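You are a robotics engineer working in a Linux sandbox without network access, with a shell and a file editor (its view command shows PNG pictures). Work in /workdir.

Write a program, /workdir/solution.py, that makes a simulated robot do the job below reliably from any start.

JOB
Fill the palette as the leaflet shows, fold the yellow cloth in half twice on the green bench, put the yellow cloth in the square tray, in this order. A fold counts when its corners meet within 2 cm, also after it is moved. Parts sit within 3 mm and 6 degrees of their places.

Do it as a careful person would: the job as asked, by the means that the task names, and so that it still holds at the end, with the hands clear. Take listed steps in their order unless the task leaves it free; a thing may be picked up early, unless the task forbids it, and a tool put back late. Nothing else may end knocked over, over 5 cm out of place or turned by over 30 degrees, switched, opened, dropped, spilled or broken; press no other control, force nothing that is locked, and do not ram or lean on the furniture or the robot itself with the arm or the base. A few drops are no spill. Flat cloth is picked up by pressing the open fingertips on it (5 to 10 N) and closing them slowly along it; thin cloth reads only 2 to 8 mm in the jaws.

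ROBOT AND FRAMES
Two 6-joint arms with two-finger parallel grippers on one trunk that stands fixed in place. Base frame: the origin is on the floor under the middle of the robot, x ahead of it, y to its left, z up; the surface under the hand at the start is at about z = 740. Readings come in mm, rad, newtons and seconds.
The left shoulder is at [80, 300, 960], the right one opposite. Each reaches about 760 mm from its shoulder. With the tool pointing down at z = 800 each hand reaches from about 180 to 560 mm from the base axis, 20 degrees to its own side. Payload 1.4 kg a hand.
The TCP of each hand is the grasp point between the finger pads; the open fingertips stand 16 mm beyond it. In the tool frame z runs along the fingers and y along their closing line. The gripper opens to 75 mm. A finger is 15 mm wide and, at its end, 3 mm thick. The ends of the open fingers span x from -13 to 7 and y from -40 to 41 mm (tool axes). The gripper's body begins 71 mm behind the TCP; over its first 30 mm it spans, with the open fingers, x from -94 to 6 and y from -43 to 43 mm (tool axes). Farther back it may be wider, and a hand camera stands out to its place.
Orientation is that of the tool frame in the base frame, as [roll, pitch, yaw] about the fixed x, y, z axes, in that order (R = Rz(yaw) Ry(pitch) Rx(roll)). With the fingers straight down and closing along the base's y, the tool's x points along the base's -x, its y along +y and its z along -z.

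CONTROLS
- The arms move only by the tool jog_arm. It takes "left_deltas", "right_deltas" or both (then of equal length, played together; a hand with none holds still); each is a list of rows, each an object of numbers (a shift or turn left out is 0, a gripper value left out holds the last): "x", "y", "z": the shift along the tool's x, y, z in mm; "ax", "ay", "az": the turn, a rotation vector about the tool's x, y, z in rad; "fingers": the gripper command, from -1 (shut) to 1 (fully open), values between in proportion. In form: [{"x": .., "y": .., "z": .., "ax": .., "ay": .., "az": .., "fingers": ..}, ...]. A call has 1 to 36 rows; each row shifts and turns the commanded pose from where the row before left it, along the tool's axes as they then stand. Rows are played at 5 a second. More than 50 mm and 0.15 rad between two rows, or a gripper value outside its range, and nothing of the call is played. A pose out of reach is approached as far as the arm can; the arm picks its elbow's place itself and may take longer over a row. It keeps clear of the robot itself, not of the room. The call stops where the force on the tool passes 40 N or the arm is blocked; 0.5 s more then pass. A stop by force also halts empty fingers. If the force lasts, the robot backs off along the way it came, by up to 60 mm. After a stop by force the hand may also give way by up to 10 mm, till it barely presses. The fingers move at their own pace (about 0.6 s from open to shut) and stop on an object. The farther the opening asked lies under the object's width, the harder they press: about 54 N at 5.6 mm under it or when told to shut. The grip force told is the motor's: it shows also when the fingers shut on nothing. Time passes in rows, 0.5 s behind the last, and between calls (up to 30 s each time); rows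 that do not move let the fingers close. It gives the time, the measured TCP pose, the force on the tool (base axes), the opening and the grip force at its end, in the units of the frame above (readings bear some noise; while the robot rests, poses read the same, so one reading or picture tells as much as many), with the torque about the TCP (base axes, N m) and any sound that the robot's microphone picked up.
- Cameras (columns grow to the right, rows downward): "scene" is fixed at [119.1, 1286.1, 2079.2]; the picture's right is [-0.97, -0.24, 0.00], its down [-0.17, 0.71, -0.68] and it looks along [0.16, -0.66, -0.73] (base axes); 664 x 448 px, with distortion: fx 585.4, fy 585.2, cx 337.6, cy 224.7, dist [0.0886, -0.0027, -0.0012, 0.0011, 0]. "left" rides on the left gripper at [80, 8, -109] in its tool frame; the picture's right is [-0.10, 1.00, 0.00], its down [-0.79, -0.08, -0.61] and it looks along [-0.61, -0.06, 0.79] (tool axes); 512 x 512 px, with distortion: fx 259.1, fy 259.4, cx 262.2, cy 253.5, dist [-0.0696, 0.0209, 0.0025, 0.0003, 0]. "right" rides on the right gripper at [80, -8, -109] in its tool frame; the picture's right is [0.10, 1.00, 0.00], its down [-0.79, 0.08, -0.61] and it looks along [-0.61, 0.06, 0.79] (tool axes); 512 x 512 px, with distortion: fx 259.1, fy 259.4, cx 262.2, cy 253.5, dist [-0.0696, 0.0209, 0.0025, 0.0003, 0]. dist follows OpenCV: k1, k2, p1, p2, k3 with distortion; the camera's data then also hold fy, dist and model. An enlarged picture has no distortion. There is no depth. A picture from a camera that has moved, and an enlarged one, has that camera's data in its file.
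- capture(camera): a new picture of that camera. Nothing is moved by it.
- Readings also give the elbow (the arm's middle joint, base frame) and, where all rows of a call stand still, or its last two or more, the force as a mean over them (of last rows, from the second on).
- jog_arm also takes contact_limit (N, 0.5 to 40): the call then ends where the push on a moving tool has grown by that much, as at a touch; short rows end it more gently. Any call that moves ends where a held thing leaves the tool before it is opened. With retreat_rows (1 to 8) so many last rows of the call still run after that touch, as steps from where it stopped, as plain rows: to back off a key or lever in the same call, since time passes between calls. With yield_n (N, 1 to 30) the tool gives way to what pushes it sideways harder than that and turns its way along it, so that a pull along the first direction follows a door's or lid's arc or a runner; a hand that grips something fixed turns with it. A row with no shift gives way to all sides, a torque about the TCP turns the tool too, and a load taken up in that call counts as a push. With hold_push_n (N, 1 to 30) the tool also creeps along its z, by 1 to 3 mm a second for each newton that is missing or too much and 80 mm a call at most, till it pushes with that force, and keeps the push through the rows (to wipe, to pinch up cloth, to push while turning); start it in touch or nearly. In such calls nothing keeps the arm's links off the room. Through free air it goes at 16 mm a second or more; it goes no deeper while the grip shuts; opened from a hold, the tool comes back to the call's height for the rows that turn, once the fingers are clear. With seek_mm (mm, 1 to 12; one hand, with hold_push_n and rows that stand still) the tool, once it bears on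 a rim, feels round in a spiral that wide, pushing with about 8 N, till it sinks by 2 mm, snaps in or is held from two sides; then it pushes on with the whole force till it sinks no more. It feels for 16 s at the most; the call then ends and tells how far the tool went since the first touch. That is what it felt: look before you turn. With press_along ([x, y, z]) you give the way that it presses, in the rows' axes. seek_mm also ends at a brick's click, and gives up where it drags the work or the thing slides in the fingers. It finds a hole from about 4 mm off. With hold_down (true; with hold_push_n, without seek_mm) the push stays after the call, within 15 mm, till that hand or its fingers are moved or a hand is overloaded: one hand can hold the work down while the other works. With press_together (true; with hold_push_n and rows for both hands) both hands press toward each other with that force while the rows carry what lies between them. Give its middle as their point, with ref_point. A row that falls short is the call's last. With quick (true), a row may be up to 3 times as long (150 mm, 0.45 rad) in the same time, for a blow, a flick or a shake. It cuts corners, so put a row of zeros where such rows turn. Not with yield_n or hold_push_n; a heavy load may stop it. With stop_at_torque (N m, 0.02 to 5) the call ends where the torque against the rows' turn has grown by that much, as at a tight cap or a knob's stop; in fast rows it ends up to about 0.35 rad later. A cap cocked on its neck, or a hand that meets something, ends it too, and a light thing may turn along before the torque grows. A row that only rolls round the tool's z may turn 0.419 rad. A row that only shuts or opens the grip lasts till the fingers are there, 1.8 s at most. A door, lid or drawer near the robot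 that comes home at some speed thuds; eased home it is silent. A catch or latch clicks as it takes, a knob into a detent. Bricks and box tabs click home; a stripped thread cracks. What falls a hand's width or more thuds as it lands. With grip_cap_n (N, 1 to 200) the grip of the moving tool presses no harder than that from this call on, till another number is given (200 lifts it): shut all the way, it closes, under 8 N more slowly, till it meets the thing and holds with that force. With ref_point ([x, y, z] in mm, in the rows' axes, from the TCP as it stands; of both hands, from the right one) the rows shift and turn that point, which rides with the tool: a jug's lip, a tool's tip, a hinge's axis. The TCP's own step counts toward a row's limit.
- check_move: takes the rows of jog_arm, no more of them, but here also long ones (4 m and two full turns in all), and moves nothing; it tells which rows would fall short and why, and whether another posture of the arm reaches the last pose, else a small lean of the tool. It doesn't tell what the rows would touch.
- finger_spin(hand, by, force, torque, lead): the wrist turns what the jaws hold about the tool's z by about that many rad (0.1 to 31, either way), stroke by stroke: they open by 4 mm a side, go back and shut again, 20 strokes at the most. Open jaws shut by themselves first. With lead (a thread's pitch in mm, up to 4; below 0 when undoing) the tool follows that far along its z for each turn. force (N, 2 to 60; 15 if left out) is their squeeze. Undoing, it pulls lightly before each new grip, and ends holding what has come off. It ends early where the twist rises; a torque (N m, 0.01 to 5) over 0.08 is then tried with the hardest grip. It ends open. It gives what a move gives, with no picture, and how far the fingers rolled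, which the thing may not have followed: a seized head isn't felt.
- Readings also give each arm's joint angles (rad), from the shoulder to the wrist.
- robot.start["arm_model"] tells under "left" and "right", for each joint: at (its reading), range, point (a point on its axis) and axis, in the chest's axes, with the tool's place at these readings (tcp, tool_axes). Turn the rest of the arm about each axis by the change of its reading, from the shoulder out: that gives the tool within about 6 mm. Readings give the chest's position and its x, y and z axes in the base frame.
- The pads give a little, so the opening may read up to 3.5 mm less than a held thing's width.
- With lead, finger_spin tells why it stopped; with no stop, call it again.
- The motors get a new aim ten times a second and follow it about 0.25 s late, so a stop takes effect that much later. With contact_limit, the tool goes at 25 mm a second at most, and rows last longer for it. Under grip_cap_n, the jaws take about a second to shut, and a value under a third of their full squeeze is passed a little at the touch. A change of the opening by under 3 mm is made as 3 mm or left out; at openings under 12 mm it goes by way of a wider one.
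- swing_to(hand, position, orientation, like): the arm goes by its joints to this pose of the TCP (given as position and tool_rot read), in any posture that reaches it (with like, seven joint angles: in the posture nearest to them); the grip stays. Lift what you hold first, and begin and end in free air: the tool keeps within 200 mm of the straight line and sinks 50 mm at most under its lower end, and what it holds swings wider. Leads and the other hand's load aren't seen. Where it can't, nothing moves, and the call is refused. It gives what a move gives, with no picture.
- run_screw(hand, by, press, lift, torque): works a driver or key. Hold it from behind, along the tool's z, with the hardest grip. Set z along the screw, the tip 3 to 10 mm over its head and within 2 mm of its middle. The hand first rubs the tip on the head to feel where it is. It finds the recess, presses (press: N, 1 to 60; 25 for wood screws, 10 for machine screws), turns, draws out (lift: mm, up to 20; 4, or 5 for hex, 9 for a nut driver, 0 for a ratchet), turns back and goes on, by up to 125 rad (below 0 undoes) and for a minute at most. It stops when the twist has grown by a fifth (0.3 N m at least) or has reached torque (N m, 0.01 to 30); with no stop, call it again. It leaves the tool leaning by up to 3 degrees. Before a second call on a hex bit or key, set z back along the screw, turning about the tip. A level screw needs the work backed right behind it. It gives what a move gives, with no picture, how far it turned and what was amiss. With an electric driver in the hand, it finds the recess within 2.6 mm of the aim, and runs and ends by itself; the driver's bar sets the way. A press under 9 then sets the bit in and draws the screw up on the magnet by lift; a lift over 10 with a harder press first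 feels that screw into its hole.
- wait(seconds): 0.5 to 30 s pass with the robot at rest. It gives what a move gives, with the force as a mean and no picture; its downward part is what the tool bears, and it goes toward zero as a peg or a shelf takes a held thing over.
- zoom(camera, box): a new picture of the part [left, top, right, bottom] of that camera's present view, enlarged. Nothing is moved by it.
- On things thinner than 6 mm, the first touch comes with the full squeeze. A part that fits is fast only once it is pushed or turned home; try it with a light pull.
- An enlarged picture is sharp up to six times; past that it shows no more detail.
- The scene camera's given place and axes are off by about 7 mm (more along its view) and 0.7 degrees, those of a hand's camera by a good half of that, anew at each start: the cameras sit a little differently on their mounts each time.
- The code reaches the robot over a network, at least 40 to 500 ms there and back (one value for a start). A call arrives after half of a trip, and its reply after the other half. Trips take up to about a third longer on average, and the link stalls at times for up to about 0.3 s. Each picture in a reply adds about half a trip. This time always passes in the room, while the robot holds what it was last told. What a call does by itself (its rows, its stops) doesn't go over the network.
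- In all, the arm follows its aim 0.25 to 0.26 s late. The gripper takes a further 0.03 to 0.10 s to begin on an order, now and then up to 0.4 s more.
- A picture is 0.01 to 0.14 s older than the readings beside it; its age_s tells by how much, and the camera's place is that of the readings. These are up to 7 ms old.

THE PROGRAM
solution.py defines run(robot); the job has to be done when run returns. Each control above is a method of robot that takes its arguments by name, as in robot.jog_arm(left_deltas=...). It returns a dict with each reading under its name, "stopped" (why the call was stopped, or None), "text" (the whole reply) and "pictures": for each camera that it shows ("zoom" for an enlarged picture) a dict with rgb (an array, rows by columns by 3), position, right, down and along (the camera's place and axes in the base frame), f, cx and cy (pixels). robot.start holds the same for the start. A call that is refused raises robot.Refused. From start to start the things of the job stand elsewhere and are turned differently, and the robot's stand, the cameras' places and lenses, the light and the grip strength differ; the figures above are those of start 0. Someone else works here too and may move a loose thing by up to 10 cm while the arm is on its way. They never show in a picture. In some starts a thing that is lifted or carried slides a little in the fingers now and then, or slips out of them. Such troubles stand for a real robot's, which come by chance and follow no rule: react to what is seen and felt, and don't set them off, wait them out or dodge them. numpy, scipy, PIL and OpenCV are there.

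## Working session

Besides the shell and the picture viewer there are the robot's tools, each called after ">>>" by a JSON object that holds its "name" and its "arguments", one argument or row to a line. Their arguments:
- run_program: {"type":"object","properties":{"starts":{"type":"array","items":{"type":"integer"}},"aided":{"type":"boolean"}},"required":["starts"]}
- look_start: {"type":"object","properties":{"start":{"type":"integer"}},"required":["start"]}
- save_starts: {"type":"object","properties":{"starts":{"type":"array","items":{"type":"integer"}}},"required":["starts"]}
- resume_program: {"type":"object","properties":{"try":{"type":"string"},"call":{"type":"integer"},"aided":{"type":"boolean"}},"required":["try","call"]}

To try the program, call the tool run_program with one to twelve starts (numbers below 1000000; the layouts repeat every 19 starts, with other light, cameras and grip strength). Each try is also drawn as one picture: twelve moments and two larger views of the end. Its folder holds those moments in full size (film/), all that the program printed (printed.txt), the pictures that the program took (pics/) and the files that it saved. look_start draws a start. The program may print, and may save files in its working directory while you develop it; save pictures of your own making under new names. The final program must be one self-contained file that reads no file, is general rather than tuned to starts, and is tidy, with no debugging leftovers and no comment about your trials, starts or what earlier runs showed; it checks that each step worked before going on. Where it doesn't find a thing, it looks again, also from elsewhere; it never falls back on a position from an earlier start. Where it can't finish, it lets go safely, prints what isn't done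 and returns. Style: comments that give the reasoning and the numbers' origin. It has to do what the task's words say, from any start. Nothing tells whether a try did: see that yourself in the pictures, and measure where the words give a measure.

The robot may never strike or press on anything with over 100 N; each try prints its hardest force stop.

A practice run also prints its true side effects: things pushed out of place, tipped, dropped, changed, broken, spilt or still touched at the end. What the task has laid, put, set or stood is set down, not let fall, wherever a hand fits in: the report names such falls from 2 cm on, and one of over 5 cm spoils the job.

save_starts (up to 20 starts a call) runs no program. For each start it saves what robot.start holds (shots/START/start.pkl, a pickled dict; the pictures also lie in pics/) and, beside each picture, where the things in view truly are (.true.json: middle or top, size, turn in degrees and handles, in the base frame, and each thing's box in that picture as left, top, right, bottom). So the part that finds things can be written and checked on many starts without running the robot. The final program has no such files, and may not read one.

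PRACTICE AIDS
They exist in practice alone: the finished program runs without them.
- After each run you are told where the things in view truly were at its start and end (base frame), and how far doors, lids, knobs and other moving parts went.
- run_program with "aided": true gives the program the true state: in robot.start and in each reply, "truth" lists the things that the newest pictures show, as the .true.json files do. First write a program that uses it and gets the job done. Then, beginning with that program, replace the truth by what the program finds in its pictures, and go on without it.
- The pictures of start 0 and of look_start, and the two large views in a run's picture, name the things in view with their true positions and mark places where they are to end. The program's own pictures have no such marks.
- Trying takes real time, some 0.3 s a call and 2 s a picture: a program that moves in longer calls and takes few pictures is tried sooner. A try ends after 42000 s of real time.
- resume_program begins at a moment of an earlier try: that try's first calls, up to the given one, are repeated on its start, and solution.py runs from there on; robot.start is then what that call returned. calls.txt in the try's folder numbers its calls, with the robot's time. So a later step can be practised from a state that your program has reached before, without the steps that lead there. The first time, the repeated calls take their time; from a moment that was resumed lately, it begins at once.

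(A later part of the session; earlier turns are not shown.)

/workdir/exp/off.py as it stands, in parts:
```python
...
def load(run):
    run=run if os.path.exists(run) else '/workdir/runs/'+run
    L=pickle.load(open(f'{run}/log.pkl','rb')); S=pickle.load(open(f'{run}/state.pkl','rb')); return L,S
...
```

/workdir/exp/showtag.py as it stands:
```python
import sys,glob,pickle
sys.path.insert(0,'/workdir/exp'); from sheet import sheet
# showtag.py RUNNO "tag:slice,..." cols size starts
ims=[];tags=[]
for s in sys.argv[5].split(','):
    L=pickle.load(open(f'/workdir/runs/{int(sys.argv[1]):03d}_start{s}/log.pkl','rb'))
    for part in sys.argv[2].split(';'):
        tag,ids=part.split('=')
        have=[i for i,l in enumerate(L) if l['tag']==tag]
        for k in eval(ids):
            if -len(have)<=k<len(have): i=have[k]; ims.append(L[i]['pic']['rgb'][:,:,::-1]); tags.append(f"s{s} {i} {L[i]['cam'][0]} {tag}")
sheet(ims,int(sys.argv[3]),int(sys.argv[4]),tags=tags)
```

```bash
cd /workdir && python3 - <<'E'
import pickle
L=pickle.load(open('runs/058_start2/log.pkl','rb'))
print([(i,l['tag'],l['cam'][0]) for i,l in enumerate(L)][28:])
E
python3 exp/showtag.py 058 "iron2=[-3];tray=[6,-4,-3];intray=[0]" 10 190 2,9,44,10,47,25,6,19,21,14; grep -h -E "PLOUGH" runs/058_start{2,9,44,10,47,25,6,19,21,14,28}/notes.txt | cut -c1-200 | awk 'NR%1==0'
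```

```text
[(28, 'fold1', 'l'), (29, 'fold1', 'r'), (30, 'fold1', 'l'), (31, 'fold1', 'r'), (32, 'check1', 'l'), (33, 'check1', 'l'), (34, 'check1', 'r'), (35, 'check1', 'r'), (36, 'fold2', 'l'), (37, 'fold2', 'l'), (38, 'fold2', 'r'), (39, 'fold2', 'l'), (40, 'fold2', 'l'), (41, 'fold2', 'l'), (42, 'fold2', 'l'), (43, 'fold2', 'r'), (44, 'fold2', 'l'), (45, 'fold2', 'r'), (46, 'iron2', 'l'), (47, 'iron2', 'l'), (48, 'iron2', 'l'), (49, 'iron2', 'r'), (50, 'iron2', 'l'), (51, 'iron2', 'r'), (52, 'stack', 'l'), (53, 'stack', 'l'), (54, 'tray', 'l'), (55, 'tray', 'r'), (56, 'tray', 'l'), (57, 'tray', 'r'), (58, 'tray', 'l'), (59, 'tray', 'r'), (60, 'tray', 'l'), (61, 'tray', 'l'), (62, 'tray', 'l'), (63, 'tray', 'r'), (64, 'tray', 'l'), (65, 'tray', 'r'), (66, 'intray', 'l'), (67, 'intray', 'l'), (68, 'iron3', 'l'), (69, 'iron3', 'l'), (70, 'iron3', 'r'), (71, 'iron3', 'l'), (72, 'iron3', 'r'), (73, 'intray', 'l'), (74, 'intray', 'l')]
  PLOUGH left 36.0 w 2.9 down [2.1 1.  4.8] slid [-1.6 16.6  0.6] lean 0.0 0.02 [[-3, -6, -1], [-5, -9, -1], [5, 0, 13], [12, 10, 10]] corner [-27.6 -31.5] held [[23, -7, 5], [17, -14, 4]]
  PLOUGH right 36.0 w 2.5 down [ 1.9  3.1 -0.2] slid [-2.1 17.6 -0.6] lean 0.2 0.02 [[4, 1, -1], [4, 1, 0], [-1, 1, 0], [0, 0, 0]] corner [ 18.7 -32.6] held [[118, 38, 9], [116, 37, 7]]
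  PLOUGH left 36.0 w 4.4 down [2.5 1.4 3.9] slid [0.3 7.8 0.6] lean 0.0 0.16 [[0, 2, 0], [-1, 2, -1], [-1, 4, 0], [-4, -11, 2]] corner [-66.7 -42.1] held [[67, 142, 34], [74, 125, 27]]
  PLOUGH left 40.0 w 3.1 down [2.  2.3 3.8] slid [-4.4 17.9  0.6] lean 0.0 0.16 [[1, 0, 0], [1, 0, 0], [1, 0, 0], [1, 0, 0]] corner [-65.7 -46.9] held [[63, 124, 37], [73, 106, 29]]
  PLOUGH left 36.0 w 2.8 down [1.2 1.3 4.9] slid [-2.5 19.9  0.6] lean 0.0 0.0 [[-1, -1, 0], [0, -1, 0], [3, 17, 22], [15, 27, 20]] corner [-27.3 -31.3] held [[28, -4, -3], [12, -4, 0]]
  PLOUGH right 36.0 w 2.8 down [2.3 2.3 1.7] slid [-0.5 17.6 -0.5] lean 0.2 0.0 [[6, 1, 0], [6, 1, 0], [0, -1, 1], [0, 0, 0]] corner [ 17.7 -32.3] held [[128, 44, 2], [111, 43, 2]]
  PLOUGH left 36.0 w 4.7 down [1.5 2.3 4. ] slid [-2.5 14.2  0.6] lean 0.0 0.19 [[-1, 0, 0], [-1, 0, -1], [-2, 0, 0], [-7, -13, 0]] corner [-64.6 -44.7] held [[70, 133, 33], [77, 121, 28]]
  PLOUGH left 36.0 w 2.9 down [1.5 0.7 5.5] slid [-1.6 18.1  1.1] lean 0.0 0.0 [[-3, -5, 0], [-5, -6, 0], [7, 7, 13], [5, 21, 13]] corner [-27.5 -30.7] held [[18, -6, 5], [21, -7, 6]]
  PLOUGH right 36.0 w 3.0 down [ 3.5  3.  -2.3] slid [-3.9 15.8 -0.1] lean 0.2 0.0 [[2, 0, 0], [2, 0, 0], [0, 0, 0], [0, 0, 1]] corner [ 16.5 -32.9] held [[100, 44, 4], [102, 41, 2]]
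  PLOUGH left 36.0 w 3.5 down [1.7 2.3 3.6] slid [-2.6 10.8  0.8] lean 0.0 0.17 [[-1, 7, 0], [-1, 7, 0], [-1, 7, 0], [-6, -4, 1]] corner [-65.8 -43.3] held [[62, 141, 36], [68, 126, 31]]
  PLOUGH left 40.0 w 2.9 down [1.  2.  3.5] slid [-5.4 19.3  1.1] lean 0.0 0.17 [[2, 2, 0], [2, 2, 0], [2, 2, 0], [2, 1, 0]] corner [-64.6 -47. ] held [[58, 123, 38], [66, 108, 32]]
  PLOUGH left 36.0 w 2.8 down [1.4 0.6 4.7] slid [-1.3 16.6  1. ] lean 0.25 0.07 [[-2, -3, 0], [-1, -3, 0], [5, 11, 16], [7, 23, 18]] corner [-24.9 -34.5] held [[26, -3, -5], [21, -4, -3]]
  PLOUGH right 36.0 w 2.4 down [ 3.2  3.8 -3.1] slid [-2.3 17.5 -0.1] lean 0.2 0.17 [[0, 0, 0], [0, 0, 0], [0, -1, 1], [0, 0, 0]] corner [ 21.6 -29.9] held [[115, 49, -1], [108, 47, -4]]
  PLOUGH left 36.0 w 2.0 down [1.7 1.  3.4] slid [-3.8  7.9  0.4] lean 0.0 0.34 [[-2, -3, 0], [-3, -3, -1], [-3, -3, 0], [-5, -15, 0]] corner [-57.7 -52.4] held [[72, 131, 31], [81, 116, 27]]
  PLOUGH left 40.0 w 3.2 down [1.5 2.1 3.2] slid [-8.1 19.   1. ] lean 0.0 0.34 [[-9, -14, -1], [-11, -13, -1], [-10, -12, -1], [-8, -15, 2]] corner [-56.3 -57.4] held [[89, 105, 33], [97, 87, 27]]
  PLOUGH left 36.0 w 2.6 down [1.7 0.9 4.9] slid [-2.1 19.1  0.5] lean 0.1 0.06 [[-2, -5, 0], [-3, -5, 0], [11, 19, 26], [5, 22, 12]] corner [-25.8 -32.4] held [[14, -2, -10], [21, -10, 5]]
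  PLOUGH right 36.0 w 2.6 down [1.3 2.9 0.4] slid [-1.2 15.2 -0.1] lean 0.2 0.06 [[6, -1, 1], [5, 0, 1], [0, 0, 0], [-1, 1, 0]] corner [ 20.5 -31.6] held [[128, 39, -2], [132, 23, 2]]
  PLOUGH left 36.0 w 3.9 down [0.4 1.5 3.5] slid [-7.7 15.4  0.8] lean 0.0 0.24 [[-7, -2, 0], [-9, -2, 0], [-9, -2, 1], [-14, -16, 2]] corner [-61.4 -47.1] held [[73, 129, 38], [81, 115, 30]]
  PLOUGH left 36.0 w 2.6 down [1.2 0.9 6.3] slid [ 0.1 16.8  0.8] lean 0.0 -0.09 [[-2, -4, 0], [-2, -4, 0], [0, 11, 13], [11, 25, 3]] corner [-29.8 -28.4] held [[28, -6, 8], [0, -3, 16]]
  PLOUGH right 36.0 w 5.2 down [ 3.8  3.1 -1.9] slid [-2.8 17.  -0.3] lean 0.2 -0.09 [[7, -2, 0], [8, -2, 0], [0, 1, -1], [0, 0, 1]] corner [ 13.5 -34.7] held [[120, 27, 5], [92, 28, 6]]
  PLOUGH left 36.0 w 3.0 down [0.4 2.1 4.5] slid [-2.7 15.3  1.2] lean 0.0 0.25 [[1, -3, 0], [0, -2, 0], [0, -3, -1], [-2, -15, 1]] corner [-60.8 -48.6] held [[67, 124, 33], [59, 108, 31]]
  PLOUGH left 36.0 w 3.2 down [0.8 1.2 5.1] slid [-2.  17.9  0.5] lean 0.0 0.02 [[-2, -4, 0], [-3, -5, 0], [6, 7, 14], [5, 22, 14]] corner [-26.2 -31.7] held [[21, -4, 4], [21, -7, 5]]
  PLOUGH right 36.0 w 2.6 down [ 1.7  2.6 -2.2] slid [-0.6 18.1 -0.1] lean 0.2 0.02 [[1, 0, 0], [2, 0, 0], [0, 0, 0], [0, 0, 0]] corner [ 19.  -32.1] held [[93, 35, 0], [93, 33, -1]]
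  PLOUGH left 36.0 w 10.1 down [1.2 1.2 3.1] slid [-3.6 14.6  0.6] lean 0.0 0.17 [[-1, 0, 0], [0, 1, 0], [-1, 1, 0], [-1, -1, 0]] corner [-65.1 -42.6] held [[67, 128, 36], [65, 129, 33]]
  PLOUGH left 36.0 w 2.8 down [1.7 1.2 4.1] slid [-2.2 20.3  0.6] lean 0.0 0.1 [[-4, -6, 0], [-3, -6, 0], [10, 19, 23], [5, 25, 9]] corner [-24.7 -30.6] held [[21, -1, -5], [23, -5, 8]]
  PLOUGH right 36.0 w 2.5 down [ 2.   2.9 -0.3] slid [ 0.8 19.1  0.1] lean 0.2 0.0 [[1, 1, 0], [0, 0, 0], [0, 1, 0], [0, 0, 0]] corner [ 17.9 -32.9] held [[95, 48, -5], [95, 33, 3]]
  PLOUGH left 36.0 w 7.0 down [0.8 2.5 3.2] slid [-2.3 14.5  2.2] lean 0.0 0.13 [[-2, -2, 0], [-2, -2, 0], [-3, -1, -1], [-3, -2, -1]] corner [-66.2 -41.3] held [[72, 129, 38], [72, 124, 35]]
  PLOUGH left 36.0 w 2.9 down [1.4 1.2 4.8] slid [ 0.2 15.6  1.1] lean 0.0 0.0 [[-5, -8, 0], [-6, -10, -1], [15, 28, 23], [0, 26, 0]] corner [-27.5 -31.2] held [[16, 13, -1], [30, 0, 21]]
  PLOUGH right 36.0 w 2.3 down [ 2.8  3.  -0.9] slid [-0.2 18.7 -0.4] lean 0.2 0.0 [[2, 1, 0], [2, 1, 0], [0, 1, 0], [0, 0, 0]] corner [ 17.2 -33. ] held [[91, 50, 4], [99, 22, 13]]
  PLOUGH left 36.0 w 6.5 down [2.6 2.1 3.8] slid [-0.3 13.7  1.3] lean 0.0 0.07 [[0, 0, 0], [-1, 0, 0], [0, 0, 0], [-1, 0, 0]] corner [-70.2 -37.1] held [[74, 134, 35], [71, 130, 27]]
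  PLOUGH left 36.0 w 2.7 down [1.  0.8 5.4] slid [-3.3 17.1  0.3] lean 0.0 0.05 [[-1, -6, 0], [-1, -5, 0], [-1, 16, 7], [7, 21, 14]] corner [-25.6 -32. ] held [[37, 13, 14], [22, -1, 3]]
  PLOUGH right 36.0 w 3.0 down [ 1.3  2.6 -1.2] slid [-4.9 19.   0.5] lean 0.2 0.05 [[0, 2, 0], [0, 2, 0], [0, 0, 0], [0, 0, 0]] corner [ 20.1 -31.6] held [[127, -4, 23], [122, -12, 3]]
  PLOUGH left 36.0 w 2.3 down [1.2 2.2 3.3] slid [-2.6  7.2  0.5] lean 0.0 0.27 [[-3, 1, 0], [-3, 2, 0], [-3, 2, 1], [-3, 3, -1]] corner [-60.5 -49.9] held [[73, 113, 28], [73, 126, 35]]
  PLOUGH left 36.0 w 2.9 down [0.6 0.7 5.5] slid [-0.1 19.3  0.9] lean 0.0 0.01 [[-2, -5, 0], [-2, -5, 0], [14, 12, 25], [8, 25, 14]] corner [-26.3 -31. ] held [[14, -4, -7], [21, -6, 6]]
  PLOUGH right 36.0 w 3.7 down [2.1 1.5 0.1] slid [-1.9 17.5  0.1] lean 0.2 0.01 [[6, -1, 0], [7, -2, 0], [0, 0, 0], [0, 1, 0]] corner [ 18.2 -31.2] held [[123, 24, -2], [127, 15, 6]]
  PLOUGH left 36.0 w 3.5 down [1.1 1.7 4.8] slid [-13.3  20.4   1. ] lean 0.0 0.27 [[-7, -2, 0], [-7, -2, 0], [-8, -2, 0], [-8, -2, 0]] corner [-60.7 -49. ] held [[59, 123, 43], [67, 117, 40]]
```

View /workdir/v/a.png

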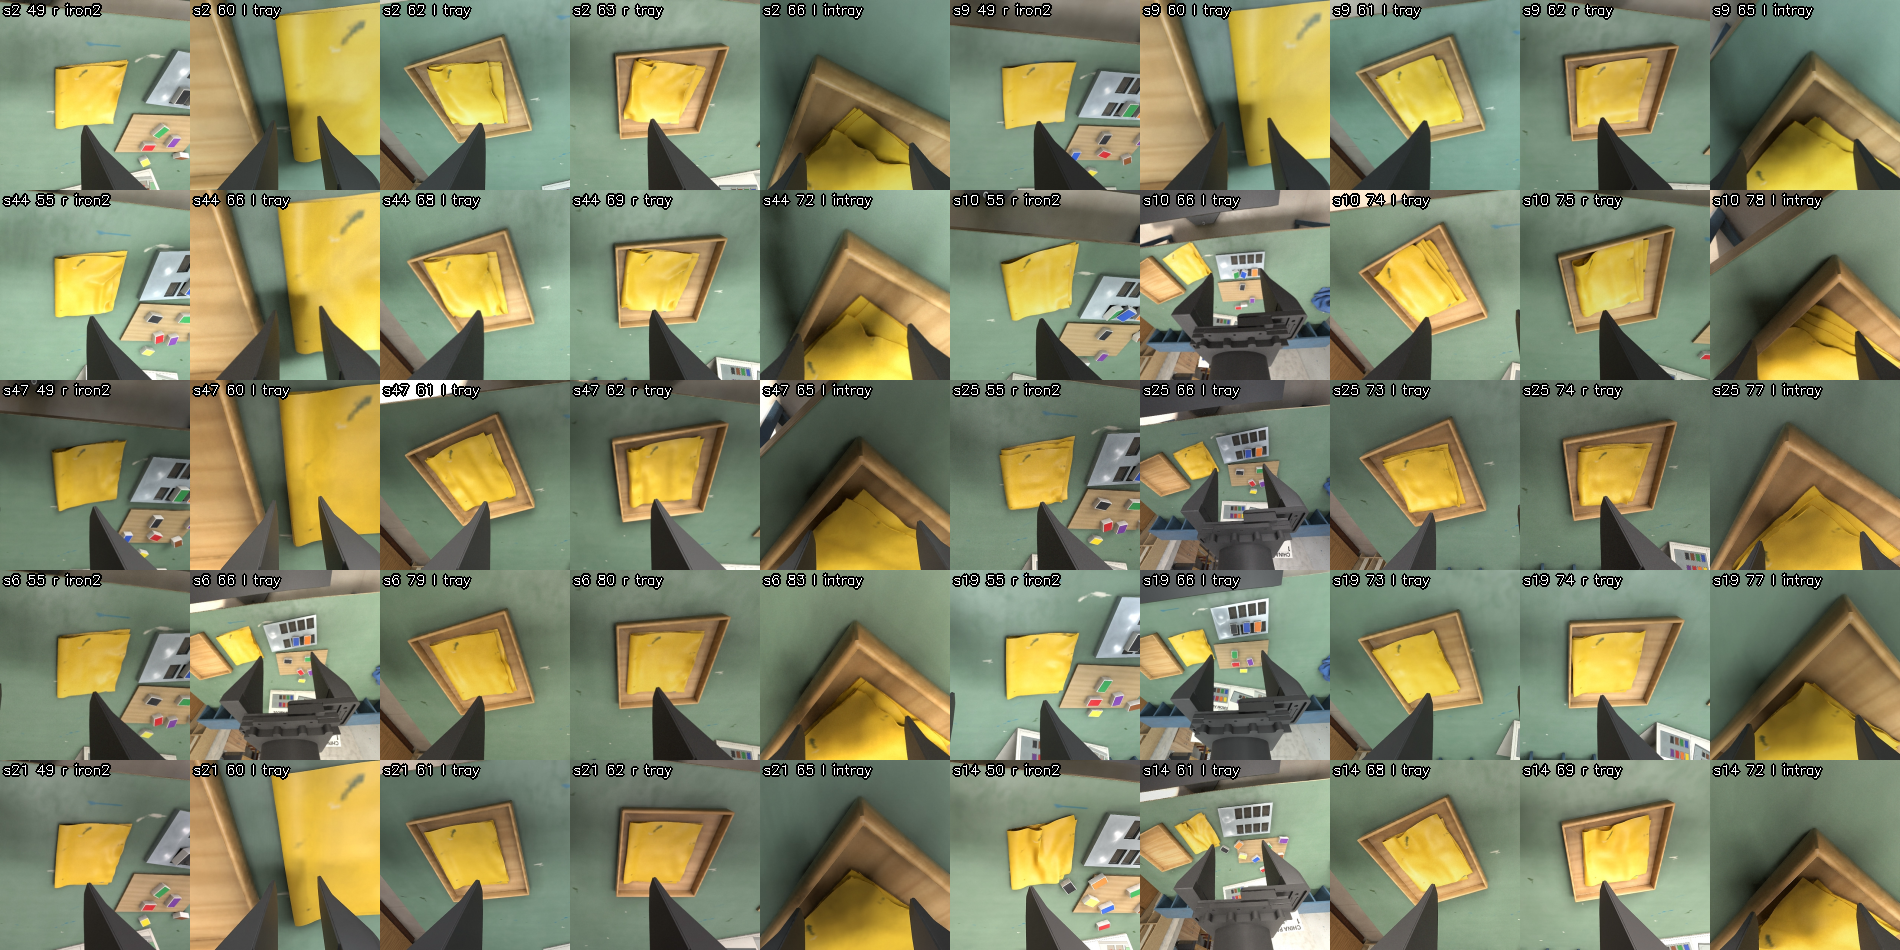

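```bash
cd /workdir; python3 - <<'E'
import glob,re
for f in sorted(glob.glob('runs/05[3-6]_start*/notes.txt')):
    for l in open(f):
        m=re.search(r'PLOUGH left (\S+) w (\S+) down (\[.*?\]) slid (\[.*?\]) lean (\S+) (\S+) (\[\[.*?\]\]) corner \[(.*?)\]',l)
        if m and float(m[8].split()[0])<-50: print(f[5:17],m[1],m[2],m[3],m[4],m[6],m[7])
E
```

```text
056_start62/ 36.0 3.4 [2.2 1.3 3.3] [-4.1 12.7  0. ] 0.07 [[5, 4, 2], [6, 2, 1], [16, -1, -1], [8, -4, -4]]
056_start64/ 36.0 10.0 [1.  1.2 2.7] [-2.1 19.5  0.5] 0.0 [[-4, 2, 0], [-4, 2, 0], [-5, 1, 0], [-4, 2, 0]]
056_start65/ 36.0 3.1 [0.6 1.2 1.8] [-7.1 16.9  1. ] 0.09 [[-16, -6, 0], [-17, -7, -1], [-16, -8, 1], [-22, -16, -2]]
056_start68/ 36.0 8.2 [1.5 1.2 4.3] [-2.4 15.9  0.5] 0.0 [[-1, 0, 0], [-1, 0, 0], [-2, -1, 0], [-3, 1, -5]]
056_start69/ 36.0 3.6 [0.7 2.7 6.5] [-3.4 10.7  0.6] 0.07 [[0, -1, 0], [0, -2, 0], [0, -1, 0], [-1, -4, 0]]
056_start72/ 36.0 2.9 [-0.3  2.7  0.6] [-0.5 18.1  1. ] 0.07 [[1, 2, 0], [1, 2, 0], [3, 0, 0], [1, -2, 1]]
056_start73/ 36.0 3.2 [1.1 1.6 4.8] [-0.2  9.7  0.6] 0.1 [[1, 4, 0], [2, 5, 0], [8, 0, 3], [0, -7, -3]]
056_start75/ 36.0 10.3 [0.7 1.3 6.1] [-1.1 13.   0.4] 0.03 [[0, -1, -1], [-1, 0, 0], [0, -1, 0], [0, -1, 0]]
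056_start77/ 36.0 2.1 [1.2 2.  5.2] [-0.2 18.7  1.1] -0.01 [[0, 2, 0], [-1, 2, 0], [4, 2, -6], [4, -1, -1]]
056_start77/ 36.0 2.1 [0.8 1.3 4.4] [-0.8 12.5  1. ] 0.06 [[-2, 8, 0], [-2, 8, 0], [-3, 9, 0], [-12, -7, 0]]
```

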